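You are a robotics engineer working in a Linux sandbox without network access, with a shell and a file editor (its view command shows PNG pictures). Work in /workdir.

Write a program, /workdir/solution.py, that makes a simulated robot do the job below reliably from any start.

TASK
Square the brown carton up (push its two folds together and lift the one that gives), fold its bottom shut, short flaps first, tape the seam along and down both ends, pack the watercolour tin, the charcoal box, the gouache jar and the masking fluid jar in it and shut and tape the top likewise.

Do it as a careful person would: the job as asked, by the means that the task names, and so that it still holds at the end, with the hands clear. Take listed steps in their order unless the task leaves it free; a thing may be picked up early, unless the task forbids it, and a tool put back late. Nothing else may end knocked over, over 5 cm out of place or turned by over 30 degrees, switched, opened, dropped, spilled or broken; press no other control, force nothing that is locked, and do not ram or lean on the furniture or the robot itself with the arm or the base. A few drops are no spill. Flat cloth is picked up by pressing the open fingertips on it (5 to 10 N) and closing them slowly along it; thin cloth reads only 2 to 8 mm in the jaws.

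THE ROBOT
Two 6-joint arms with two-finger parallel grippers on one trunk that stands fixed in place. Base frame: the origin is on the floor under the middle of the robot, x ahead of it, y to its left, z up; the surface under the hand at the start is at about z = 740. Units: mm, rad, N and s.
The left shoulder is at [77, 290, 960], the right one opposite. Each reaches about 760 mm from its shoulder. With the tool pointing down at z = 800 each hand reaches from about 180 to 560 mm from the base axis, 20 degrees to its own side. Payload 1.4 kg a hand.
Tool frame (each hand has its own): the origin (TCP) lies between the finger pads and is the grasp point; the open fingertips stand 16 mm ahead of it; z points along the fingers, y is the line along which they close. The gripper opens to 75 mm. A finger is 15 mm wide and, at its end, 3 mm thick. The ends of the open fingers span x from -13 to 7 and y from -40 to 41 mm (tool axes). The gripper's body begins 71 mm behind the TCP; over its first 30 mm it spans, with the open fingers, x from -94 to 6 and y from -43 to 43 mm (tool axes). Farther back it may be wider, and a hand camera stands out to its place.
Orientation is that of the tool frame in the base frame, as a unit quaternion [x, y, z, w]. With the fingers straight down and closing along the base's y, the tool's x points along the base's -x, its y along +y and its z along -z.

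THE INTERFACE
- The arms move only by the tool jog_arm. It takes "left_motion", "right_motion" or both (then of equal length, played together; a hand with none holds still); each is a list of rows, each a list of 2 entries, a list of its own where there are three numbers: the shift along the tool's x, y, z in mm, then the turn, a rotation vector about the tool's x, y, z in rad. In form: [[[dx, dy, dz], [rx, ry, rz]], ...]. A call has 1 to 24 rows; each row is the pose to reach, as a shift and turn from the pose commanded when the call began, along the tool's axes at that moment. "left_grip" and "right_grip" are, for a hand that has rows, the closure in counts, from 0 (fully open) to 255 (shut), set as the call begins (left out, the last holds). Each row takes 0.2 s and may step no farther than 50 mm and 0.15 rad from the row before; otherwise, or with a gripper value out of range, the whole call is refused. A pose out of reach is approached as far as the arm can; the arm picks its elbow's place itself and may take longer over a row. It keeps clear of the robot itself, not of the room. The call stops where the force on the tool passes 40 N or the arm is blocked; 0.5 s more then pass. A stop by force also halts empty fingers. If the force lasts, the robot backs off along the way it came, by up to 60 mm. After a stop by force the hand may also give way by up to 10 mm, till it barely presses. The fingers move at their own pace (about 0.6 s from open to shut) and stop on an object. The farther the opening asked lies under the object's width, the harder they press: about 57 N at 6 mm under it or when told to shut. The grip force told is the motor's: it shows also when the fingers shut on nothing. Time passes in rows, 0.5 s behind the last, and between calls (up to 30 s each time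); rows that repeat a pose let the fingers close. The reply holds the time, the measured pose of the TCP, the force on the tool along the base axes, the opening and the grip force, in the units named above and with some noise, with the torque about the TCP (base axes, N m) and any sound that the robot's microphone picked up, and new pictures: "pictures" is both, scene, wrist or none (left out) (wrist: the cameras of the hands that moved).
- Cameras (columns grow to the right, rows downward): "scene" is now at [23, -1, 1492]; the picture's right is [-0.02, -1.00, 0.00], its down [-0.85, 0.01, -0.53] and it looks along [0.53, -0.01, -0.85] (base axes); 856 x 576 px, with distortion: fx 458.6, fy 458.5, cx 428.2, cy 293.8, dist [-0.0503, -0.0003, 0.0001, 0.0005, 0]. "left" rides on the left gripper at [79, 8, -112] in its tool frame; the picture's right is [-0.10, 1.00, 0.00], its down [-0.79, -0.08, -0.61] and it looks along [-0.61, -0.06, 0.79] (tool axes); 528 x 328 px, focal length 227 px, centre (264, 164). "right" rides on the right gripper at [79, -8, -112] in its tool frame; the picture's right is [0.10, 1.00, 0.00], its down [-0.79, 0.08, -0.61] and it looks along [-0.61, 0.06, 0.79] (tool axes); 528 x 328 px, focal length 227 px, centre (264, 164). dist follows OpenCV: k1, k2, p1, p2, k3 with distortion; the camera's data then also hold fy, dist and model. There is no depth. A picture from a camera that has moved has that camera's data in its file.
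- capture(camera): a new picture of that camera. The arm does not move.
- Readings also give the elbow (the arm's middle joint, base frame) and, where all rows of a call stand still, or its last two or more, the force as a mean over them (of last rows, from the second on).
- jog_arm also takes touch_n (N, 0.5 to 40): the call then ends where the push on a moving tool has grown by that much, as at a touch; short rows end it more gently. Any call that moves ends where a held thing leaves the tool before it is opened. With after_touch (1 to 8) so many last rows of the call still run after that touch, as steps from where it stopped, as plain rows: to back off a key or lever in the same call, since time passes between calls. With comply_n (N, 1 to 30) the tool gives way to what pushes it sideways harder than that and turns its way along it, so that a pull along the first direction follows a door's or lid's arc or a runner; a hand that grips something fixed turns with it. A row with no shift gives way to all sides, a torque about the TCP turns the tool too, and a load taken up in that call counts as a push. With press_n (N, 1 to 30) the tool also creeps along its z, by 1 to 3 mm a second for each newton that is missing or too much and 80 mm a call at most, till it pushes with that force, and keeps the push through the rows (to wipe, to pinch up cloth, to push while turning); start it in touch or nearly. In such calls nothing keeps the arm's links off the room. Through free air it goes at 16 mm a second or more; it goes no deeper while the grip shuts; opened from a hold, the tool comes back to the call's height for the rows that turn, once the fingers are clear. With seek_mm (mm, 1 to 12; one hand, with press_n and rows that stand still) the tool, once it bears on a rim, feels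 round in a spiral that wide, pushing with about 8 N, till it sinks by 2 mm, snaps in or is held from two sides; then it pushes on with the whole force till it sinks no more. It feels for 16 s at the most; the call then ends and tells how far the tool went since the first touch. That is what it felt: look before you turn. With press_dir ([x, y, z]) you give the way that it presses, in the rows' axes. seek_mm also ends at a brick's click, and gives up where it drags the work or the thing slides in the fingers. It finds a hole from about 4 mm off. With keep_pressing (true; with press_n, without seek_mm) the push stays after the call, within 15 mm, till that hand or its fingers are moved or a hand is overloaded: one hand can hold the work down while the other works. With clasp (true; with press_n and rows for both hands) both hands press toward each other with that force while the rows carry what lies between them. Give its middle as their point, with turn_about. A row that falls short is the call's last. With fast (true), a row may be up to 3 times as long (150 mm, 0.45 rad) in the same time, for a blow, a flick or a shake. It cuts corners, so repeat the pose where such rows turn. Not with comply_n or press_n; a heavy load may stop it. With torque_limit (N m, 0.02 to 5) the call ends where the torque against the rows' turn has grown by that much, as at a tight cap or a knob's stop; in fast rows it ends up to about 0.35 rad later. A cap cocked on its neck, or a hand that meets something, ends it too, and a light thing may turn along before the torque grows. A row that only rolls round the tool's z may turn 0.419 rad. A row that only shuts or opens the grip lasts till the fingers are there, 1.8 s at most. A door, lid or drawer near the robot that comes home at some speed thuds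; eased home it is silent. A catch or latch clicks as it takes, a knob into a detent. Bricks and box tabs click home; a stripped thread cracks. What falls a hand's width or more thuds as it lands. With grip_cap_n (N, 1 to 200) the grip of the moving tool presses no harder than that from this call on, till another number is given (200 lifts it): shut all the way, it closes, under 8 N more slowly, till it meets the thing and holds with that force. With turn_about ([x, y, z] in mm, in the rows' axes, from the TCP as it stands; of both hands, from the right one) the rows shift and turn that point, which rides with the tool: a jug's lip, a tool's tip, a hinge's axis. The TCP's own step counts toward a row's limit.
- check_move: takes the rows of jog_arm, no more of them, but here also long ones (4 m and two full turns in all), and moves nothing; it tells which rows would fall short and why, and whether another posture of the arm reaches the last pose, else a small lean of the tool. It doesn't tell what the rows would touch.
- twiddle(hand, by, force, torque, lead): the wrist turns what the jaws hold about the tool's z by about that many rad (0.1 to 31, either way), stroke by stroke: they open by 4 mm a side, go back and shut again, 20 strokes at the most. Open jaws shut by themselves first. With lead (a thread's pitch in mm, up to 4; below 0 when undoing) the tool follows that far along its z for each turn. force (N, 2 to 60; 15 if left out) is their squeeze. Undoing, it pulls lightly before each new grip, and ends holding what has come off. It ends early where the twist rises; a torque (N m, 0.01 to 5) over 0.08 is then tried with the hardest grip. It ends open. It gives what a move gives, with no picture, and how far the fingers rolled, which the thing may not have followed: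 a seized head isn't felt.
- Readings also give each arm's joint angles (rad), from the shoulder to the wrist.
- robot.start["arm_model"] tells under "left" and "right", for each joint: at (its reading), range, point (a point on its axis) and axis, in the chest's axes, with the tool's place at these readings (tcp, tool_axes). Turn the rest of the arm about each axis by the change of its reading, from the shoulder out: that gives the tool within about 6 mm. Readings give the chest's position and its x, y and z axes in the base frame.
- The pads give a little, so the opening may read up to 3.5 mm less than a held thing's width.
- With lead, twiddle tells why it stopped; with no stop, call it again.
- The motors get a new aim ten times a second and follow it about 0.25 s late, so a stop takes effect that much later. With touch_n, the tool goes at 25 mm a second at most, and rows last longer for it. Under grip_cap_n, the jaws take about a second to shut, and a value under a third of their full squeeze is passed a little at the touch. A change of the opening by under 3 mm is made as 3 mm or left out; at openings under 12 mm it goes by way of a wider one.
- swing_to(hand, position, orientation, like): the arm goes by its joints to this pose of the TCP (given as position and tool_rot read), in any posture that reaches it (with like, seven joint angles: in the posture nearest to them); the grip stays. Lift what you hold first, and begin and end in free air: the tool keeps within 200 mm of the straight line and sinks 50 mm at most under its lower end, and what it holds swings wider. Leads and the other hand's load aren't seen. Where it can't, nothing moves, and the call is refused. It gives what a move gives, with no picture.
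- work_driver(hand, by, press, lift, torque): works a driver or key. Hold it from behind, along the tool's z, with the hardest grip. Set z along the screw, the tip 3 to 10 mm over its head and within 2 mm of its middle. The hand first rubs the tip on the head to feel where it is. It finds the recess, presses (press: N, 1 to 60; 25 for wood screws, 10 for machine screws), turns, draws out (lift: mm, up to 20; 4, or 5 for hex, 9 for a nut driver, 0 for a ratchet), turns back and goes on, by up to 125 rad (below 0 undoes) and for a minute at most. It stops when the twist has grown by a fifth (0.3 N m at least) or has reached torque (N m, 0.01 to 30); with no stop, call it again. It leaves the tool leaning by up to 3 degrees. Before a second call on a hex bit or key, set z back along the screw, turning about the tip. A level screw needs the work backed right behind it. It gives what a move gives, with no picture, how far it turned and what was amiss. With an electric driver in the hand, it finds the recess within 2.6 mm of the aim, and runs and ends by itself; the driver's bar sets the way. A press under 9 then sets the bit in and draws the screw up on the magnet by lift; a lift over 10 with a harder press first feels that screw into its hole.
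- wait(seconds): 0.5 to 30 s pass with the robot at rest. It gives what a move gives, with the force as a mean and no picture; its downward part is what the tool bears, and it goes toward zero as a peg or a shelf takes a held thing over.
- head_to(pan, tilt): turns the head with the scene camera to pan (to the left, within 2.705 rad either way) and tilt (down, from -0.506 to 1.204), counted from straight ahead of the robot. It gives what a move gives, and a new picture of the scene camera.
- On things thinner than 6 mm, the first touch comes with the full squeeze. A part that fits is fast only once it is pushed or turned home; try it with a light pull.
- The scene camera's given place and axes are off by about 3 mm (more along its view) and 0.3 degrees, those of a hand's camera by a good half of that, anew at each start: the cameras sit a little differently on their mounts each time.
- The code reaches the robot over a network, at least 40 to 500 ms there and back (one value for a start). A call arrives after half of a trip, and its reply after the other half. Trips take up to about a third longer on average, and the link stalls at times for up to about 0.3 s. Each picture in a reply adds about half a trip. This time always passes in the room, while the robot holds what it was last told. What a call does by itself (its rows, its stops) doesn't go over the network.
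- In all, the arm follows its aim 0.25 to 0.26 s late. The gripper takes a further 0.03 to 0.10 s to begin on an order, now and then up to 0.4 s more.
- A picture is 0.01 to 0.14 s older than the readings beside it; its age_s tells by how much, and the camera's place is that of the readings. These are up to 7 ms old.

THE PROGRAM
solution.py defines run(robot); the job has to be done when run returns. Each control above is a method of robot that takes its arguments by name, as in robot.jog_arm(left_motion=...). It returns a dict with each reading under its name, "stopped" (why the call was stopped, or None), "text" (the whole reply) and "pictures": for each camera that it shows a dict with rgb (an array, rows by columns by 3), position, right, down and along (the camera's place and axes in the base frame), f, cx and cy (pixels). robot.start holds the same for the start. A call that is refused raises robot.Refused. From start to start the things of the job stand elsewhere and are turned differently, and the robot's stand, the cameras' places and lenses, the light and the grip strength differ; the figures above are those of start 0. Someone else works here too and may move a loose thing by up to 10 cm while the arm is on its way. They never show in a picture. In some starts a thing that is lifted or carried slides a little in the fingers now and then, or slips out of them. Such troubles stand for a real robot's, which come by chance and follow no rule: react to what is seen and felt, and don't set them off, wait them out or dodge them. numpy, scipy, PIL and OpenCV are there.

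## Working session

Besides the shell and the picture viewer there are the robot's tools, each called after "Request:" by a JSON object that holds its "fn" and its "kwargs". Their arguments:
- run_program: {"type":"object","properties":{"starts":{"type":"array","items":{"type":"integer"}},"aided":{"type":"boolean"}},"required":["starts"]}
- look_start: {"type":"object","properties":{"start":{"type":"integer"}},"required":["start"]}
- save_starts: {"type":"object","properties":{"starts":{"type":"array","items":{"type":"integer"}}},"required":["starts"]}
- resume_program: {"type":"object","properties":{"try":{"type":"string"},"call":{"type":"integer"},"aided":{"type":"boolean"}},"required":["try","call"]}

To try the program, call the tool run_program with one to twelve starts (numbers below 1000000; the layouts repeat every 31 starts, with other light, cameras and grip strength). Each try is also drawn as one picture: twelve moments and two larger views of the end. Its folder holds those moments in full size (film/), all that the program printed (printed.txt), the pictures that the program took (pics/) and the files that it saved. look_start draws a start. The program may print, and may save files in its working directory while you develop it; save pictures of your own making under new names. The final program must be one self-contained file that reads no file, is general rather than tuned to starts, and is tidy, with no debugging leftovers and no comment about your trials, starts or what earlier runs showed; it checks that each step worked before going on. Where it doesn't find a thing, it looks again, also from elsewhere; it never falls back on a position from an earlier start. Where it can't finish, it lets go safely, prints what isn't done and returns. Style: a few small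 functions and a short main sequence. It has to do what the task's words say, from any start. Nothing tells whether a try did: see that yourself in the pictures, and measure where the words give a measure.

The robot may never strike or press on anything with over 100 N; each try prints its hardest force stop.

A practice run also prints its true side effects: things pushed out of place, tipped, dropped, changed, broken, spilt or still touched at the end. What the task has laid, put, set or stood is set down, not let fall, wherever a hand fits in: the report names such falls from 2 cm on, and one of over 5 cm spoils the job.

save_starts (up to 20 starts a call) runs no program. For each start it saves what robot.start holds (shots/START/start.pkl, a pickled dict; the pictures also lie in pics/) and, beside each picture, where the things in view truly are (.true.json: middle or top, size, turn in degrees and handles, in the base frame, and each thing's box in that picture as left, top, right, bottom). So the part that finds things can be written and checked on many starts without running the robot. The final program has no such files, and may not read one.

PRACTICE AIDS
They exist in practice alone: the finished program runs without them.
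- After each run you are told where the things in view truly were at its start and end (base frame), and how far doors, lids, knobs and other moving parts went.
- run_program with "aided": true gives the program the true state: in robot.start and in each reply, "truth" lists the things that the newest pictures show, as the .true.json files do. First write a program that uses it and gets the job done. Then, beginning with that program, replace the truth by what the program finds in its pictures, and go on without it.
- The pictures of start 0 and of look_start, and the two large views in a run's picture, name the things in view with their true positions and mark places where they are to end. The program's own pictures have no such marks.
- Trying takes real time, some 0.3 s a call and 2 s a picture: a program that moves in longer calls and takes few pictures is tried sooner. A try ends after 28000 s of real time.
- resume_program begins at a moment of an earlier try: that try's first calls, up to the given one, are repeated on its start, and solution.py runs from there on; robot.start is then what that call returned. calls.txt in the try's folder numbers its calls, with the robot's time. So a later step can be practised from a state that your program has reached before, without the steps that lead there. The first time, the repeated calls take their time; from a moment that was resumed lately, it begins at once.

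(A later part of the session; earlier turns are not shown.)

```bash
cd /workdir; cat src/d_view.py src/e_things.py src/f_find.py
```

```text
# ---------------------------------------------------------------- seeing

def camera_of(picture):
    T = shift(*picture["position"])
    T[:3, :3] = np.column_stack([picture["right"], picture["down"], picture["along"]])
    return T


class View:
    """A picture, with its camera's pose and its colours as seen against the table's."""

    def __init__(self, picture, camera, arms, tint=None):
        self.lens = {key: picture[key] for key in ("f", "fy", "cx", "cy", "dist") if picture.get(key) is not None}
        self.camera = camera
        red, green, blue = np.moveaxis(np.log(cv2.GaussianBlur(np.float32(picture["rgb"]), (0, 0), 0.6) + 6), -1, 0)
        warm, greenish = red - blue, green - (red + blue) / 2
        self.hidden = np.zeros(warm.shape, np.uint8)
        for arm in arms:
            self.hide(*arm.balls(arm.q))
        self.tint = self.table_tint(warm, greenish) if tint is None else tint
        warm, greenish, light = warm - self.tint[0], greenish - self.tint[1], (red + green + blue) / 3
        light = light - np.median(light)
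        self.colours = {"card": np.clip((warm - 0.16) / 0.4, 0, 1) * (greenish > -0.12),
                        "tape": np.clip((warm - 0.85) / 0.3, 0, 1),
                        "not blue": np.clip(warm, -0.6, 0.1) / 0.8 + light / 2,
                        "light": light / 0.9,
                        "paper": light / 0.6 + np.clip(warm, 0, 0.25) / 0.4,
                        "yellow": np.clip((greenish - 0.12) / 0.25, 0, 1),
                        "pink": np.clip((-greenish - 0.04) / 0.12, 0, 1) * (warm < 0.95),
                        "red": np.clip((-greenish - 0.05) / 0.3, 0, 1)}

    def table_tint(self, warm, greenish):
        points = np.stack([*np.mgrid[380:600:10, -600:120:10], np.full((22, 72), TABLE)], -1)
        pixels = self.project(points)[self.visible(self.project(points))]
        warm, greenish = self.sample(warm, pixels), self.sample(greenish, pixels)
        bare = warm < np.percentile(warm, 30)
        return np.median(warm[bare]), np.median(greenish[bare])

    def project(self, points, camera=None):
        local = at(inv(self.camera if camera is None else camera), points)
        depth = np.maximum(local[..., 2], 10)
        x, y = np.clip(local[..., 0] / depth, -20, 20), np.clip(local[..., 1] / depth, -20, 20)
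        k1, k2, p1, p2, k3 = self.lens.get("dist", np.zeros(5))
        r = np.minimum(x * x + y * y, 2.5)
        gain = 1 + r * (k1 + r * (k2 + r * k3))
        x, y = x * gain + 2 * p1 * x * y + p2 * (r + 2 * x * x), y * gain + p1 * (r + 2 * y * y) + 2 * p2 * x * y
        f = self.lens["f"]
        return np.stack([self.lens["cx"] + f * x, self.lens["cy"] + self.lens.get("fy", f) * y], -1) - 0.5

    def hide(self, centres, radii):
        around = np.array([(cos(a), sin(a), 0) for a in range(0, 360, 30)])
        for centre, radius in zip(centres, radii):
            sight = centre - self.camera[:3, 3]
            if sight @ self.camera[:3, 2] > radius + 5:
                rim = centre + 1.1 * radius * at(pointing(sight, x=self.camera[:3, 0]), around)
                cv2.fillConvexPoly(self.hidden, cv2.convexHull(np.int32(self.project(rim))), 1)

    @staticmethod
    def sample(image, pixels):
        grid = np.float32(pixels).reshape(len(pixels), -1, 2)
        values = cv2.remap(image, grid, None, cv2.INTER_LINEAR, borderMode=cv2.BORDER_REPLICATE)
        return values.reshape(pixels.shape[:-1])

    def visible(self, pixels):
        inside = ((pixels > 2) & (pixels < np.array(self.hidden.shape[::-1]) - 3)).all(-1)
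        return inside & (self.sample(self.hidden, pixels) == 0)

    def plan_view(self, colour, xs, ys, height):
        """The colour as it lies on a level plane (rows along x), and where that is in sight."""
        points = np.stack(np.broadcast_arrays(xs[:, None], ys[None], height), -1)
        pixels = self.project(points)
        return self.sample(self.colours[colour], pixels), self.visible(pixels)


def outline(view, camera, parts):
    """Places on the silhouette of convex parts: two corners' numbers, a share between them, the outward normal."""
    first, hulls, places = 0, [], []
    for part in parts:
        pixels = np.float32(view.project(part, camera))
        order = cv2.convexHull(pixels, returnPoints=False)[:, 0]
        along = np.roll(pixels[order], -1, 0) - pixels[order]
        lengths = np.linalg.norm(along, axis=1) + 1e-6
        normals = along[:, ::-1] * [1, -1] / lengths[:, None]
        hulls.append((normals, (normals * pixels[order]).sum(1)))
        for i, j, length, normal in zip(order, np.roll(order, -1), lengths, normals):
            count = int(min(length / 5 + (0.6 if len(part) > 8 else 0), 30))
            places += [(first + i, first + j, (k + 0.5) / count, *normal) for k in range(count)]
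        first += len(part)
    places = np.array(places).reshape(-1, 5)
    outside = view.project(points_at(parts, places), camera) + 1.5 * places[:, 3:]
    covered = np.any([(outside @ normals.T < offsets).all(1) for normals, offsets in hulls], 0)
    return places[~covered]


def points_at(parts, places):
    corners, share = np.vstack(parts), places[:, 2:3]
    return corners[places[:, 0].astype(int)] * (1 - share) + corners[places[:, 1].astype(int)] * share


def edges(view, camera, parts, colour, reach):
    """Seek the colour's edge near the silhouette. Gives the places in sight, the edge's pixels and where it shows."""
    places = outline(view, camera, parts)
    pixels = view.project(points_at(parts, places), camera)
    if len(places):
        seen = view.visible(pixels)
        places, pixels = places[seen], pixels[seen]
    if not len(places):
        return places, pixels, np.zeros(0, bool)
    offsets = np.arange(-reach - 2.5, reach + 2.6, 0.5)
    profile = view.sample(view.colours[colour], pixels[:, None] + offsets[:, None] * places[:, None, 3:])
    step = sum(profile[:, 5 - k:-5 - k] - profile[:, 5 + k:profile.shape[1] - 5 + k] for k in (2, 3, 4)) / 3
    offsets = offsets[5:-5]
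    best = (np.minimum(step, 1.5) - 0.3 * np.abs(offsets) / reach).argmax(1)
    weights = np.maximum(step, 0) ** 3 * (np.abs(offsets - offsets[best, None]) <= 2) + 1e-9
    found = pixels + ((weights * offsets).sum(1) / weights.sum(1))[:, None] * places[:, 3:]
    return places, found, (step[np.arange(len(best)), best] > 0.4) & view.visible(found)


def fit(scene, guess, spread, reaches, start=None):
    """Adjust numbers till silhouettes lie on their edges. scene(numbers) lists (view, camera, parts, colour).

    Gives the numbers and, for each entry of the scene, how many places match and how many are in sight."""
    guess, spread = np.array(guess, float), np.array(spread, float)
    numbers, free = np.array(guess if start is None else start), np.flatnonzero(spread)
    for reach in reaches:
        matches = [edges(*entry, reach) for entry in scene(numbers)]

        def misses(values):
            return [((view.project(points_at(parts, places[good]), camera) - found[good]) * places[good, 3:]).sum(1)
                    for (view, camera, parts, _), (places, found, good) in zip(scene(values), matches)]

        miss = np.concatenate(misses(numbers))
        slopes = np.array([np.concatenate(misses(numbers + 0.01 * spread[i] * (np.arange(len(guess)) == i))) - miss
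                           for i in free]).T / 0.01
        change = np.zeros(len(free))
        for scale in np.geomspace(reach, max(0.7, reach / 8), 6):
            weighted = slopes.T * 0.25 / (1 + ((miss + slopes @ change) / scale) ** 2)
            change = np.linalg.solve(weighted @ slopes + np.eye(len(free)),
                                     -weighted @ miss - (numbers - guess)[free] / spread[free])
        numbers[free] += change * spread[free]
    return numbers, [((np.abs(m) < 2).sum(), len(match[0])) for m, match in zip(misses(numbers), matches)]


def table_edges(view):
    """The x of the table's front edge and the y of its left edge."""
    def first_line(xs, ys, axis):
        maps = [view.plan_view(colour, xs, ys, TABLE)[0] for colour in ("light", "paper")]
        steps = sum(np.abs(np.take(m, range(3, m.shape[axis]), axis) - np.take(m, range(m.shape[axis] - 3), axis))
                    for m in maps)
        lines = np.percentile(steps, 35, axis=1 - axis)
        first = np.argmax(lines > 0.12 + 2 * np.median(lines[:20]))
        return (xs, ys)[axis][first + 2 + lines[first:first + 4].argmax()]

    front = first_line(np.arange(440, 130, -2.0), np.arange(-640, 90, 5.0), 0)
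    return front, first_line(np.arange(front + 20, front + 560, 5.0), np.arange(60, 480, 2.0), 1)


def clutter_edge(view, front, start):
    """The y, to the right of a start, at which the wooden things on the table begin."""
    ys = np.arange(start, start - 200, -4.0)
    wood = view.plan_view("card", np.arange(front + 60, front + 380, 4.0), ys, TABLE)[0] > 0.5
    return ys[np.argmax(np.r_[wood.mean(0)[:-1] > 0.12, True])]


def search(view, thing, yaws, low, high):
    """Slide and turn the thing's silhouette between two corners on the table; gives the best x, y and yaw."""
    eye, cell = view.camera[:3, 3], thing.blur / 2
    state = thing.state.copy()
    level = np.vstack(thing.parts(state))[:, 2].mean()
    stencils = []
    for state[2] in yaws:
        stencils.append([((eye + (p - eye) * ((level - eye[2]) / (p[:, 2:] - eye[2])))[:, :2] - state[:2]) / cell
                         for p in thing.parts(state)])
    half = int(min(max(np.abs(np.vstack(s)).max() for s in stencils), 200)) + 6
    xs, ys = (np.arange(a - half * cell, b + (half + 1) * cell, cell) for a, b in zip(low, high))
    image, seen = view.plan_view(thing.colour, xs, ys, level)
    filled = cv2.GaussianBlur(image * seen, (0, 0), 4) / (cv2.GaussianBlur(np.float32(seen), (0, 0), 4) + 1e-3)
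    image = np.where(seen, image, filled)
    best = []
    for yaw, polygons in zip(yaws, stencils):
        mask = np.zeros((2 * half + 1,) * 2, np.float32)
        for polygon in polygons:
            cv2.fillConvexPoly(mask, cv2.convexHull(np.int32((polygon[:, ::-1] + half) * 16)), 1, shift=4)
        mask -= cv2.GaussianBlur(mask, (0, 0), 2)
        score = cv2.matchTemplate(image, mask / np.abs(mask).sum(), cv2.TM_CCORR)
        i, j = np.unravel_index(score.argmax(), score.shape)
        best.append((score[i, j], xs[i + half], ys[j + half], yaw))
    return max(best)[1:]


# ---------------------------------------------------------------- the things on the table

def ring(x, y, z, radius):
    return np.array([(x + radius * cos(a), y + radius * sin(a), z) for a in range(0, 360, 20)])


def patch(xs, ys, z):
    return np.array([(x, y, z) for x in xs for y in ys], float)


class Thing:
    """Something on the table: its state begins with x, y and yaw; its marks are convex parts of one colour."""

    def __init__(self, colour, marks, blocks, period, blur):
        self.colour, self.marks, self.blocks, self.period, self.blur = colour, marks, blocks, period, blur
        self.state, self.level = np.array([450.0, -100, 0]), 0
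        self.spread = [20, 20, 10 if period else 0]

    @property
    def frame(self):
        return up(spot(*self.state[:3]), self.level)

    def expect(self, frame):
        self.state = np.r_[frame[:2, 3], yaw_of(frame), self.state[3:]]

    def parts(self, state):
        return [at(up(spot(*state[:3]), self.level), mark) for mark in self.marks]

    def boxes(self):
        return [Box(self.frame, *block) for block in self.blocks]


class Item(Thing):
    """A thing to pack. Its length lies along its x; a jar has no period."""

    def __init__(self, length, width, height, colour, label=None):
        mark = patch((-label[0] / 2, label[0] / 2), (-label[1] / 2, label[1] / 2), height) if label else None
        marks = [mark] if label else [np.vstack([ring(0, 0, z, 21.3) for z in (height - 13.5, height)])]
        block = (-length / 2, length / 2), (-width / 2, width / 2), (0, height)
        super().__init__(colour, marks, [block], 180 if label else 0, 4)
        self.width, self.height, self.weight, self.middle = width, height, 0.8, (0, 0, height / 2)
        self.rim = patch(np.linspace(-length / 2, length / 2, 5), (-width / 2, width / 2), 5)
        self.bulk = [(x * (length - width) / 2, 0, height / 2, 0.6 * width) for x in (-1, 0, 1)]

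    def ways_to_hold(self):
        """Where fingers may take it: the way they come from, the place along it, and a twist and a tilt."""
        if self.period:
            return [(Rz(azimuth) @ shift(along), abs(along) / 40, twist, tilt) for azimuth in (0, 180)
                    for along in (0, -20, 20, -38, 38) for twist in (0, -14, 14, -28, 28) for tilt in (0, -12, 12)]
        return [(Rz(azimuth), 0, 0, tilt) for azimuth in range(0, 360, 15) for tilt in (0, -12, 12)]


class Gun(Thing):
    """The tape gun. It lies on its side, with the handle toward its -x."""

    ROLLER = np.array([141.5, -50.5, 29])

    def __init__(self):
        handle = Box(np.eye(4), (-151, -24), (-27, -8.5), (11.5, 42.5))
        blocks = ((-20, 92), (-46, 64), (0, 58)), ((-153, -20), (-29, -6), (0, 46)), ((60, 155), (-64, -15), (0, 58))
        super().__init__("red", [ring(36.3, 9.3, 52.5, 36), handle.corners()], blocks, 360, 8)
        self.width, self.height, self.weight, self.middle = 22.5, 39, 3.2, (20, 0, 29)
        self.bulk = [(36 + x, 9 + y, 29, 36) for x in (-20, 20) for y in (-20, 20)]
        self.bulk += [(125, -42, 29, 34), (-60, -17, 27, 20), (-135, -17, 27, 20)]

    def ways_to_hold(self):
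        return [(shift(-72, -17.5), 0, 0, 0), (shift(-52, -17.5), 0.3, 0, 0)]


class Carton(Thing):
    """State: x, y, yaw, the angle between its walls, and how far the flaps at its near or upper end are folded in:
    the short one at +y, the short one at -y, the long one at +x (or on top) and the other long one."""

    LENGTH, WIDTH, FLAP, BOARD = 200, 140, 70, 3.6

    def __init__(self):
        super().__init__("card", [], [], 180, 10)
        self.state = np.array([450.0, -200, 0, 2, 0, 0, 0, 0])
        self.spread = [20, 20, 10, 0, 0, 0, 0, 0]
        self.standing = self.sealed = False

    def middle(self, state):
        """The height of the walls' middle."""
        return (53 if self.sealed else 121) if self.standing else self.WIDTH / 2 * sin(state[3]) + self.BOARD

    @property
    def top(self):
        """A frame in the middle of the standing carton's upper end, as high as that is when shut."""
        return up(self.frame, self.middle(self.state) + 53)

    def panels(self, state):
        """Walls and flaps. Lying, the tube's axis is the carton's x; standing, its z."""
        side = self.WIDTH * np.array([-cos(state[3]), sin(state[3])])
        b = -(side + [self.LENGTH, 0]) / 2
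        a, c, d = b + [self.LENGTH, 0], b + side, -b
        walls = (a, d, 47, state[4]), (c, b, 47, state[5]), (d, c, 51, state[6]), (b, a, 51, state[7])
        half, panels = self.BOARD / 2, []
        for start, end, hinge, fold in walls:
            length = np.linalg.norm(end - start)
            wall = shift(0, *start) @ Rx(np.degrees(np.arctan2(*(end - start)[::-1]))) @ shift(z=-half)
            flap = (0, self.FLAP), (2, length - 2), (-half, half)
            panels += [(wall, (-hinge, hinge), (0, length), (-half, half)),
                       (wall @ shift(-hinge) @ Ry(180 + fold), *flap),
                       (wall @ shift(hinge) @ Ry(-90 * self.sealed), *flap)]
        frame = spot(*state[:3]) @ shift(z=self.middle(state)) @ Ry(90 * self.standing)
        return [Box(frame @ T, *extent) for T, *extent in panels]

    def parts(self, state):
        return [panel.corners() for panel in self.panels(state)]

    def boxes(self):
        return self.panels(self.state)


def the_things():
    return {"carton": Carton(), "tape gun": Gun(),
            "watercolour tin": Item(115, 50, 22, "not blue", (105, 39.5)),
            "charcoal box": Item(110, 36, 26, "light", (100, 28.5)),
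            "gouache jar": Item(45, 45, 42, "yellow"),
            "masking fluid jar": Item(41, 41, 42, "pink")}


ITEMS = "watercolour tin", "charcoal box", "gouache jar", "masking fluid jar"


# ---------------------------------------------------------------- finding things

def match(views, thing, guess, spread):
    """Fit a thing to the views; gives its state and the share of its outline that matches."""
    state, counts = fit(lambda x: [(view, view.camera, thing.parts(x), thing.colour) for view in views],
                        guess, spread, (12, 8, 5, 3, 3))
    matched, seen = np.sum(counts, 0)
    whole = len(outline(views[0], views[0].camera, thing.parts(state)))
    return state, matched / max(seen, 0.4 * whole, 8)


def sight(rig, name, views, spread=None, reach=130):
    """Update a thing from the views: where it should be, or else within reach of there."""
    thing = rig.things[name]
    spread = thing.spread if spread is None else spread
    state, share = match(views, thing, thing.state, spread) if name in rig.known else (None, 0)
    if share < 0.8 and reach:
        low = np.maximum(thing.state[:2] - reach, (rig.front, -760))
        high = np.minimum(thing.state[:2] + reach, (rig.front + 470, rig.left_edge - 10))
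        yaws = thing.state[2] + (np.arange(-thing.period / 2, thing.period / 2, 4) if thing.period else np.zeros(1))
        guess = np.r_[search(views[0], thing, yaws, low, high), thing.state[3:]]
        state, share = max((state, share), match(views, thing, guess, spread), key=lambda result: result[1])
    if share < 0.62:
        return False
    thing.state = state
    rig.known.add(name)
    return True


def find(rig, name, spread=None):
    """Look for a thing: from the head, then with the arms out of the way, then from the hands."""
    if not sight(rig, name, [rig.look()], spread):
        rig.travel({arm: ASIDE for arm in rig.arms})
        if not sight(rig, name, [rig.look()], spread, reach=600):
            middle = np.r_[rig.things[name].state[:2], TABLE]
            for arm in rig.arms:
                for posture in outlooks(rig, arm, middle, 2):
                    rig.travel({arm: posture})
                    if sight(rig, name, [rig.look(arm)], spread, reach=300):
                        return rig.things[name]
                rig.travel({arm: ASIDE})
            raise Trouble(f"the {name} can't be found")
    return rig.things[name]


def approach(rig, name, choose, grips=None, spread=None):
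    """Go to the poses that choose() gives first, and look from there; starts anew if the thing has moved."""
    thing = rig.things[name]
    for _ in range(4):
        before, choice = thing.frame, choose()
        widths = grips if isinstance(grips, dict) else {arm: grips for arm in choice[0] if grips is not None}
        rig.travel(choice[0], widths, hold=2)
        views = [rig.look(arm) for arm, goal in choice[0].items() if goal is not ASIDE] + [rig.look()]
        if not sight(rig, name, views, spread, reach=0):
            find(rig, name, spread)
        if max(np.divide(apart(before, thing.frame), (12, 0.15))) < 1:
            return choice
    raise Trouble(f"the {name} doesn't stay where it is seen")


def outlooks(rig, arm, middle, count):
    """Postures, as unlike as can be, in which the hand's camera looks at a point from its own side."""
    random, found = np.random.default_rng(1), []
    for distance in np.linspace(270, 720, 2500):
        way = heading(random.uniform(-110, 30) * arm.side, random.uniform(35, 88))
        eye = shift(*(middle - way * distance)) @ pointing(way, x=np.cross(UP, way))
        T = eye @ Rz(random.uniform(-100, 100)) @ Rx(-8) @ inv(arm.camera)
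        if arm.slack(T) > 0.2 and 850 < T[2, 3] < 1080:
            found.append(arm.solve(T))
    found = np.array(found)
    centres, radii = arm.balls(found)
    own_side = (arm.side * (centres[..., 1] - np.clip(middle[1], -120, 0)) - radii).min(-1) > 15
    found = found[own_side & (arm.clearance(found, rig.boxes()) > 45)][:90]
    chosen = list(found[:1])
    while 0 < len(chosen) < count:
        chosen.append(found[np.linalg.norm(found[:, None] - chosen, axis=2).min(1).argmax()])
    order = [arm.q]
    while chosen:
        order.append(chosen.pop(int(np.linalg.norm(chosen - order[-1], axis=1).argmin())))
    return order[1:]


def face_carton(view, carton):
    """Turn the flat carton's frame so that its +y points to the fold next to the slits in its upper side."""
    def brightness(y):
        strips = [[(x, y + dy, 11) for x in (-105, -90, -75, -60, 60, 75, 90, 105)] for dy in range(-8, 9)]
        return view.sample(view.colours["light"], view.project(at(carton.frame, strips))).mean(1).min()

    carton.state[2] = wrap(carton.state[2] + 180 * (brightness(-33) < brightness(33)))


def survey(rig):
    """Find the table, the leaflet that stands on it, and the things of the job."""
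    rig.travel({arm: ASIDE for arm in rig.arms})
    rig.call("head_to", pan=-0.08, tilt=1.0)
    view = rig.look()
    rig.front, rig.left_edge = table_edges(view)
    leaflet = Thing("paper", [np.vstack([patch([0], (-210, 210), 0), patch([150], (-210, 210), 265)])], [], 360, 10)
    leaflet.state[:2] = rig.front + 400, -200
    sheet = spot(*search(view, leaflet, np.arange(-24, 25, 2), (rig.front + 300, -450), (rig.front + 520, 0)))
    rig.fixed.append(Box(sheet @ Ry(29.5), (-4, 200), (-215, 215), (-10, 310)))
    rig.back = at(sheet, patch([0], (-210, 210), 0))[:, 0].min()
    rig.gun.state[1] = -500
    for name in rig.things:
        if not sight(rig, name, [view], reach=450):
            find(rig, name)
    face_carton(view, rig.carton)
    rig.gun_home = rig.gun.frame
    clutter = clutter_edge(view, rig.front, rig.gun_home[1, 3] - 135)
    rig.fixed.append(Box(np.eye(4), (rig.front + 85, 1200), (-1500, clutter + 15), (0, 930)))
    rig.work = spot(max(410, rig.front + 70), np.clip(rig.gun_home[1, 3] + 420, -125, -40))
    return view


def calibrate(rig, head_view):
    """Fit the arms' joint offsets and the cameras' mounts to views of the things from many postures."""
    middle, shots = np.r_[rig.carton.state[:2], TABLE], []
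    for postures in zip(*(outlooks(rig, arm, middle, 6) for arm in rig.arms)):
        rig.travel(dict(zip(rig.arms, postures)), hold=4)
        shots += [(rig.look(arm), arm, arm.q) for arm in rig.arms]
    things = list(rig.things.values())

    def nudge(x):
        return shift(*x[:3]) @ turn(x[3:])

    def own(x, arm):
        return np.split(x[6:21] if arm is rig.left else x[21:36], (6, 9))

    def scene(x, count):
        cameras = [(head_view, head_view.camera @ nudge(x[:6]))]
        for view, arm, q in shots:
            offset, base, mount = own(x, arm)
            cameras.append((view, shift(*base) @ links(arm.side, q + offset)[-1] @ arm.camera @ nudge(mount)))
        parts = [thing.parts(np.r_[x[36 + 3 * i:39 + 3 * i], thing.state[3:]]) for i, thing in enumerate(things[:count])]
        return [(view, camera, p, thing.colour) for view, camera in cameras for p, thing in zip(parts, things)]

    arm_spread = [0.012, 0.012, 0.015, 0.04, 0.03, 0.05, 10, 4, 3] + [1.5] * 3 + [0.003] * 3
    guess = np.concatenate([np.zeros(36)] + [thing.state[:3] for thing in things])
    spread = np.concatenate([[3, 3, 4] + [0.005] * 3, arm_spread, arm_spread] + [thing.spread[:3] for thing in things])
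    x, _ = fit(lambda x: scene(x, 1), guess, spread * (np.arange(len(guess)) < 39), (40, 28, 18, 10, 6))
    x, counts = fit(lambda x: scene(x, len(things)), guess, spread, (8, 5, 3, 3), x)
    matched, seen = np.sum(counts[::len(things)], 0)
    if matched < 0.8 * seen:
        raise Trouble("the views of the hands and the head don't agree")
    rig.head = rig.head @ nudge(x[:6])
    for arm in rig.arms:
        arm.offset, base, mount = own(x, arm)
        arm.base, arm.camera = shift(*base), arm.camera @ nudge(mount)
        arm.goal = arm.frames(arm.want)[-1]
    for i, thing in enumerate(things):
        thing.state[:3] = x[36 + 3 * i:39 + 3 * i]
```

```bash
cd /workdir; cat src/g_items.py src/h_square.py src/i_turn.py
```

```text
# ---------------------------------------------------------------- picking and placing

PITCHES = -15, 0, 12, 24, 34, 42, 48, 52, 56, 60


def lowest(arm, T, width):
    """How far the fingertips, and how far the rest of the hand, reach below the TCP."""
    tips = Box(T, (-13, 7), (-width / 2 - 3, width / 2 + 3), (15, 16))
    rest = [Box(T, (-62, 7), (-width / 2 - 25, width / 2 + 25), (-71, -58)), Box(T, (-94, 6), (-43, 43), (-88, -71)),
            Box(T, (77, 103), (8 * arm.side - 13, 8 * arm.side + 13), (-133, -107))]
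    return T[2, 3] - tips.corners()[:, 2].min(), T[2, 3] - min(box.corners()[:, 2].min() for box in rest)


def grasps(arm, thing):
    """Ways to take a thing, the plainest first: their cost, and the tool's pose in the thing's frame as it shuts
    and once it has shut."""
    found = []
    for (place, cost, twist, tilt), pitch in itertools.product(thing.ways_to_hold(), PITCHES):
        hand = Ry(-pitch) @ pointing(-UP, x=-X)
        turned = place @ Rz(twist) @ hand @ Rx(tilt)
        tips, rest = lowest(arm, turned, 75)
        height = max(tips + 4, rest + 5, thing.height - 14)
        if height - lowest(arm, turned, -thing.width)[0] < thing.height - 12:
            cost += abs(pitch) / 40 + abs(twist) / 12 + abs(tilt) / 10
            found.append((cost, up(turned, height), up(place @ hand, height)))
    return sorted(found, key=lambda way: way[0])


def hover(T, height=60):
    return up(T @ shift(z=-0.4 * height), 0.7 * height)


def room(rig, arm, T, name):
    """How far the open hand keeps from all but the named thing, at a pose and above it; negative if out of reach."""
    poses = T, hover(T)
    if min(map(arm.slack, poses)) < 0.07:
        return -99
    width, arm.width = arm.width, 75
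    gap = arm.clearance(np.array([arm.solve(P) for P in poses]), rig.boxes(but=[name])[1:]).min()
    arm.width = width
    return gap


def free_places(rig, name, keep_off):
    """Places for an item that are clear of all else and of the given boxes, the near and roomy ones first."""
    item = rig.things[name]
    places = np.mgrid[rig.front + 35:660:16, -120:rig.left_edge - 30:12, -90:91:22.5].reshape(3, -1).T
    rims = np.array([at(spot(x, y, item.state[2] + yaw), item.rim) for x, y, yaw in places])
    gaps = [box.distance(rims).min(1) + 5 * (box in keep_off) for box in rig.boxes(but=[name])[1:] + keep_off]
    gaps = np.min(gaps + [14 + np.minimum(rims[..., 0] - rig.front, rig.left_edge - rims[..., 1]).min(1)], 0)
    cost = np.hypot(*(places[:, :2] - item.state[:2]).T) / 200 + np.abs(places[:, 2]) / 150
    cost += np.maximum(places[:, 0] - 520, 0) / 100 - np.minimum(gaps, 45) / 25
    return [(cost[i], spot(*places[i, :2], item.state[2] + places[i, 2])) for i in np.argsort(cost) if gaps[i] > 20]


def best_move(rig, name, places):
    """The hand, the grasp and the one of the places that make the plainest and roomiest move."""
    item, best = rig.things[name], (np.inf,)
    for arm in rig.arms:
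        ways = [(cost - min(gap, 12) / 8, shut, held) for cost, shut, held in grasps(arm, item)
                if (gap := room(rig, arm, item.frame @ shut, name)) > -1]
        for cost, shut, held in sorted(ways, key=lambda way: way[0])[:40]:
            for price, place in places[:600]:
                if cost + price - 1.5 > best[0] - 0.1:
                    break
                gap = room(rig, arm, place @ held, name)
                if gap > -1 and cost + price - min(gap, 12) / 8 < best[0]:
                    best = cost + price - min(gap, 12) / 8, arm, shut, held, place
    if len(best) == 1:
        raise Trouble(f"no hand can move the {name}")
    return best[1:]


def check_hold(arm, name):
    if abs(arm.width - arm.held.width + 1) > 6:
        raise Trouble(f"the {name} isn't in the fingers")


def pick(rig, arm, name, shut, held):
    """From above a thing: go down, shut the fingers on it and lift it."""
    T = rig.things[name].frame @ shut
    rig.move({arm: hover(T, 30)}, settle=1)
    rig.move({arm: T}, step=10)
    rig.grip({arm: 0})
    arm.held, arm.grasp = rig.things[name], held
    check_hold(arm, name)
    rig.known.discard(name)
    rig.move({arm: hover(T, 35)}, step=15)


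def put(rig, arm, name, place):
    """Carry the held thing to a place on the table and set it down."""
    T = place @ arm.grasp
    rig.travel({arm: hover(T, 35)}, settle=1)
    check_hold(arm, name)
    rig.move({arm: T}, step=10)
    arm.held = None
    rig.move({arm: up(T, -1.5)})
    rig.grip({arm: 75})
    rig.move({arm: hover(T)})
    rig.things[name].expect(place)
    rig.known.add(name)


def move_thing(rig, name, places):
    """Put a thing in one of the places that places() lists; gives where it was taken from."""
    def choose():
        arm, shut, held, place = best_move(rig, name, places())
        return {arm: hover(thing.frame @ shut), rig.other(arm): ASIDE}, arm, shut, held, place

    thing = rig.things[name]
    if not any(room(rig, arm, thing.frame @ shut, name) > -1 for arm in rig.arms for _, shut, _ in grasps(arm, thing)):
        pull_near(rig, name)
    _, arm, shut, held, place = approach(rig, name, choose, 75)
    origin = thing.frame
    pick(rig, arm, name, shut, held)
    put(rig, arm, name, place)
    return origin


def clear(rig, zone):
    """Move the items out of the zone, the one with the most room round it first."""
    def inside(name):
        return min(box.distance(at(rig.things[name].frame, rig.things[name].rim)).min() for box in zone) < 10

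    for _ in range(8):
        names = [name for name in ITEMS if name in rig.known and inside(name)]
        if not names:
            return
        name = max(names, key=lambda n: rig.things[n].state[1])
        attempt(rig, move_thing, name, lambda: free_places(rig, name, zone))
    raise Trouble("the items can't be cleared out of the way")


def pressing(rig, arm, name, point, frames):
    """The tool's pose, in a flat thing's frame, for open fingertips to rest on a point of it all along its way."""
    middle = at(frames[len(frames) // 2], point)
    outward = np.degrees(np.arctan2(middle[1] - 300 * arm.side, middle[0] - 60)) - yaw_of(frames[len(frames) // 2])
    for pitch, swerve in itertools.product((15, 25, 35, 43, 50, 56), (0, -20, 20, -40, 40)):
        T = shift(*point) @ Rz(outward + swerve) @ Ry(-pitch) @ pointing(-UP, x=-X) @ shift(-7, 0, -16)
        if all(room(rig, arm, F @ T, name) > 0 for F in frames):
            return T
    raise Trouble(f"the {arm.name} hand can't slide the {name}")


def drag(rig, name, poses, frames):
    """From above: press the fingertips on a flat thing and slide it through the frames."""
    start = rig.things[name].frame
    rig.move({arm: up(start @ T, 3) for arm, T in poses.items()}, step=15)
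    rig.move({arm: start @ T for arm, T in poses.items()}, dict.fromkeys(poses, -6 * UP), hold=2)
    rig.move({arm: [F @ T for F in frames] for arm, T in poses.items()}, step=14, angle=0.06, settle=1)
    rig.relax({arm: hover(frames[-1] @ T) for arm, T in poses.items()})
    rig.things[name].expect(frames[-1])


def pull_near(rig, name):
    """Slide a flat item that no hand can take toward the left shoulder."""
    item, hand = rig.things[name], rig.left

    def choose():
        for _, place in free_places(rig, name, []):
            frames = [blend(item.frame, place, s) for s in np.linspace(0, 1, 8)]
            rims = np.vstack([at(F, item.rim) for F in frames[1:]])
            if (np.hypot(*(place[:2, 3] - (60, 300))) < 500 and apart(place, item.frame)[1] < 0.1
                    and min(box.distance(rims).min() for box in rig.boxes(but=[name])[1:]) > 8):
                T = pressing(rig, hand, name, (0, 0, item.height), frames)
                return {hand: hover(item.frame @ T), rig.right: ASIDE}, {hand: T}, frames
        raise Trouble(f"the {name} can't be slid within reach")

    if not item.period:
        raise Trouble(f"no hand reaches the {name}")
    drag(rig, name, *approach(rig, name, choose, 20)[1:])
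    find(rig, name)




# ---------------------------------------------------------------- squaring the carton up

def flat_way(rig):
    """The frames that the flat carton passes as it is slid, and then turned, to where both hands reach its folds."""
    now = rig.carton.frame
    depth = max(121 * cos(a) + 172 * abs(sin(a)) for a in np.linspace(0, yaw_of(now), 7))
    middle = min(rig.work[0, 3], rig.back - depth - 20), np.clip(rig.gun_home[1, 3] + 370, -230, -85)
    slid, turned = spot(*middle, yaw_of(now)), spot(*middle)
    return [blend(A, B, s) for A, B in ((now, slid), (slid, turned)) for s in np.linspace(0, 1, 7)]


def work_zone(rig):
    """The room that the standing carton takes as it is turned, and the far corner that it will put out of reach."""
    corner = Box(np.eye(4), (690, 1000), (-400, 0), (0, 999))
    return [Box(rig.work @ Rz(yaw), (-75, 75), (-105, 105), (0, 240)) for yaw in (-15, 0, 20, 40, 60, 80)] + [corner]


def flat_zone(rig):
    """The room that the flat carton takes on its way, and the left hand at its fold."""
    way = flat_way(rig)
    return [Box(F, (-121, 121), (-172, 172), (0, 15)) for F in way] + [Box(way[-1], (-10, 100), (0, 280), (0, 99))]


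def place_flat(rig):
    """Clear the items away and slide the flat carton into place: with both hands, where the left one reaches it."""
    def choose():
        frames = [F for F in flat_way(rig) if abs(wrap(yaw_of(F) - rig.carton.state[2])) < 45]
        halfway = inv(blend(frames[0], frames[-1], 0.5))[:3, :3]
        try:
            poses = {arm: pressing(rig, arm, "carton", halfway @ (-10, 95 * arm.side, 11), frames) for arm in rig.arms}
        except Trouble:
            frames = frames[:7]
            poses = {rig.right: pressing(rig, rig.right, "carton", (0, 0, 11), frames)}
        return {arm: hover(frames[0] @ poses[arm]) if arm in poses else ASIDE for arm in rig.arms}, poses, frames

    for _ in range(6):
        clear(rig, work_zone(rig) + flat_zone(rig))
        if max(np.divide(apart(rig.carton.frame, flat_way(rig)[-1]), (15, 0.13))) < 1:
            return
        drag(rig, "carton", *approach(rig, "carton", choose, 75)[1:])
        find(rig, "carton")
    raise Trouble("the flat carton can't be slid into place")


def feel_table(rig, poses):
    """Touch the table with the shut fingertips, and correct the arms' heights by it."""
    rig.move(poses, step=12)
    rig.move({arm: up(T, 730 - at(T, TIP)[2]) for arm, T in poses.items()}, step=5, hold=2)
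    for arm in poses:
        arm.base = up(arm.base, TABLE - at(arm.pose, patch((-13, 7), (-3, 3), 16))[:, 2].min())
        arm.goal = arm.frames(arm.want)[-1]


def square_up(rig):
    """Push the two folds together, lift the right one, and bend the walls past square so that they spring back to it.

    A fold gives only when pushed on its seam. With one finger on the table, each hand's upper finger is just that high."""
    carton, left, right = rig.carton, rig.left, rig.right
    edge = {left: (0, -3, 16), right: (0, 6.5, 16)}

    def finger(arm, y, z, tilt):
        return fingertip(carton.frame, (0, y, z), Rx(-arm.side * tilt) @ pointing(-UP, y=Y), edge[arm])

    def at_folds(gap, height=0):
        return {left: finger(left, 170.5 + gap, 3 + height, 30), right: finger(right, -170.5 - gap, 8.5 + height, 40)}

    def on_wall(angle, radius, gap):
        inward, height = arc(angle - 90, radius, gap)
        return finger(right, inward - 30, height + 3.6, 40)

    def squeeze(angle, force, down):
        diagonal = carton.frame[:3, :3] @ unit([0, 200 + 140 * cos(angle), -140 * sin(angle)])
        return {left: -max(force - 6, 0.6 * force) * diagonal * (1, 1, 0) - down * UP,
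                right: force * diagonal - 2 * UP * (angle == 0)}

    def shear(*stages):
        for angle, force, radius, gap, tilt in stages:
            rig.move({left: finger(left, 170.5, 6 * sin(tilt), tilt), right: on_wall(angle, radius, gap)},
                     squeeze(angle, force, 5 + force / 5), step=8)
            spy(rig, "square", angle)
        return np.linalg.norm(at(left.pose, edge[left]) - at(right.pose, edge[right]))

    place_flat(rig)
    approach(rig, "carton", lambda: [at_folds(15, 55)], {left: 0, right: 7})
    feel_table(rig, at_folds(15, 8))
    rig.move(at_folds(15, 8), step=12)
    rig.move(at_folds(9, 1), step=5, settle=1)
    rig.move(at_folds(0), squeeze(0, 3, 1), step=5)
    rig.move(at_folds(0), squeeze(0, 3, 10))
    rig.move(at_folds(0), squeeze(0, 24, 10))
    flat = shear((7, 28, 140, 0, 30))
    if shear((13, 24, 140, 0, 30), (20, 17, 140, 0, 30), (30, 12, 140, 0, 30), (42, 9, 140, 0, 30)) > flat - 3:
        shear((7, 10, 140, 0, 30))
        rig.relax(at_folds(15, 8), step=8)
        raise Trouble("the folds don't give")
    shear((60, 6, 140, 0, 30), (80, 4, 138, 1, 36), (95, 2, 135, 2, 45), (110, 1.5, 130, 2, 52), (120, 1, 124, 2, 54))
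    rig.relax({left: [finger(left, 205, 40, 54), finger(left, 280, 180, 50)]})
    rig.move({right: [on_wall(angle, 118, 2) for angle in (130, 140, 150)]}, step=10, hold=2)
    spy(rig, "square", 150)
    rig.relax({right: [finger(right, y, z, 40) for y, z in ((45, 112), (15, 147), (-20, 187))]}, step=15)
    carton.expect(carton.frame @ shift(y=72))
    carton.state[3] = 85
    rig.travel({arm: ASIDE for arm in rig.arms})
    if find(rig, "carton", (20, 20, 10, 10, 0, 0, 0, 0)).state[3] < 70:
        raise Trouble("the carton isn't square")




# ---------------------------------------------------------------- moving the carton between both hands

def clasping(rig, frame, pitches, toes, gap=0):
    """Both hands with their fingers aslant on the end walls, on either side of a frame's origin."""
    poses = {}
    for arm, pitch, toe in zip(rig.arms, pitches, toes):
        along = heading(0, pitch)
        hand = pointing(sin(toe) * along - arm.side * cos(toe) * Y, x=np.cross(Y, along))
        poses[arm] = fingertip(frame, (0, arm.side * (103 + gap), 0), hand, (-1, -9 * np.sign(hand[:3, 1] @ along), 14))
    return poses


def carry(rig, way, force):
    """Clasp the carton and move it. way() lists the frames between the fingertips, with the hands' pitches and toes."""
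    def above(frame, pitches, toes):
        return clasping(rig, up(frame, 60), np.minimum(pitches, 60), np.add(toes, 10), 40)

    def squeeze(frame):
        return rig.both(lambda side: -side * force * frame[:3, 1])

    approach(rig, "carton", lambda: [above(*way()[0])], 12)
    stages = way()
    rig.move(clasping(rig, *stages[0], 14), settle=1)
    rig.move(clasping(rig, *stages[0]), step=5, hold=0)
    rig.move(clasping(rig, *stages[0]), squeeze(stages[0][0]), hold=2)
    for stage in stages[1:]:
        rig.move(clasping(rig, *stage), squeeze(stage[0]), step=12, hold=0)
        spy(rig, "carry", 0)
    rig.relax(clasping(rig, *stages[-1], 25), step=12)
    rig.move(above(*stages[-1]))


def tip_over(rig):
    """Give the carton a quarter turn away from the robot, and set it down at the work place."""
    carton = rig.carton

    def way():
        corners = at(inv(carton.frame), np.vstack(carton.parts(carton.state)))
        pivot = corners[:, 2].max() - 24
        end = rig.work @ shift(pivot - carton.middle(carton.state))
        stages = [(0, 0)] + [(angle, 14 + angle / 6) for angle in range(0, 91, 15)] + [(90, -3)]
        return [(up(blend(carton.frame, end, angle / 90), lift - at(Ry(angle), corners - pivot * UP)[:, 2].min()),
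                 [24 + angle * 74 / 90] * 2, (48, 48)) for angle, lift in stages]

    carry(rig, way, 10)
    carton.sealed, carton.standing = carton.sealed or carton.standing, not carton.standing
    carton.state[4:] = 0
    carton.expect(rig.work)
    find(rig, "carton", (20, 20, 10, 8, 0, 0, 0, 0))


def swivel(rig, yaw):
    """Slide the standing carton to the work place, turned by this angle."""
    carton, goal = rig.carton, rig.work @ Rz(yaw)

    def stage(share, lift):
        frame = blend(carton.frame, goal, share)
        turned = np.clip(yaw_of(frame) / 55, 0, 1)
        return up(frame, carton.top[2, 3] - TABLE - 37 + lift), (45 + 15 * turned, 40 - 12 * turned), (50 + 8 * turned,) * 2

    for _ in range(3):
        if max(np.divide(apart(carton.frame, goal), (22, 0.14))) < 1:
            return
        carry(rig, lambda: [stage(0, 0)] + [stage(s, 4) for s in np.linspace(0, 1, 6)[1:]] + [stage(1, -1)], 8)
        carton.expect(goal)
        find(rig, "carton")
    raise Trouble("the carton can't be turned")


def lead_by_flap(rig, goal):
    """Slide and turn the open carton with the right hand, by its near long flap."""
    carton, hand = rig.carton, rig.right

    def pinch(frame):
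        inward, height = arc(carton.state[7], 54, 0)
        return frame @ shift(inward - 72, 0, carton.top[2, 3] - TABLE + height) @ lean(0, 25, x=-Y)

    for _ in range(3):
        if max(np.divide(apart(carton.frame, goal), (22, 0.14))) < 1:
            return
        approach(rig, "carton", lambda: [{hand: up(pinch(carton.frame), 65), rig.left: ASIDE}], 50)
        rig.move({hand: pinch(carton.frame)}, step=15)
        rig.grip({hand: 0})
        if not 1 < hand.width < 8:
            raise Trouble("the fingers missed the flap")
        rig.move({hand: [pinch(blend(carton.frame, goal, s)) for s in np.linspace(0, 1, 8)]}, step=14, angle=0.07, settle=1)
        rig.grip({hand: 50})
        rig.move({hand: up(pinch(goal), 65)})
        carton.expect(goal)
        find(rig, "carton")
    raise Trouble("the carton can't be slid into place")
```

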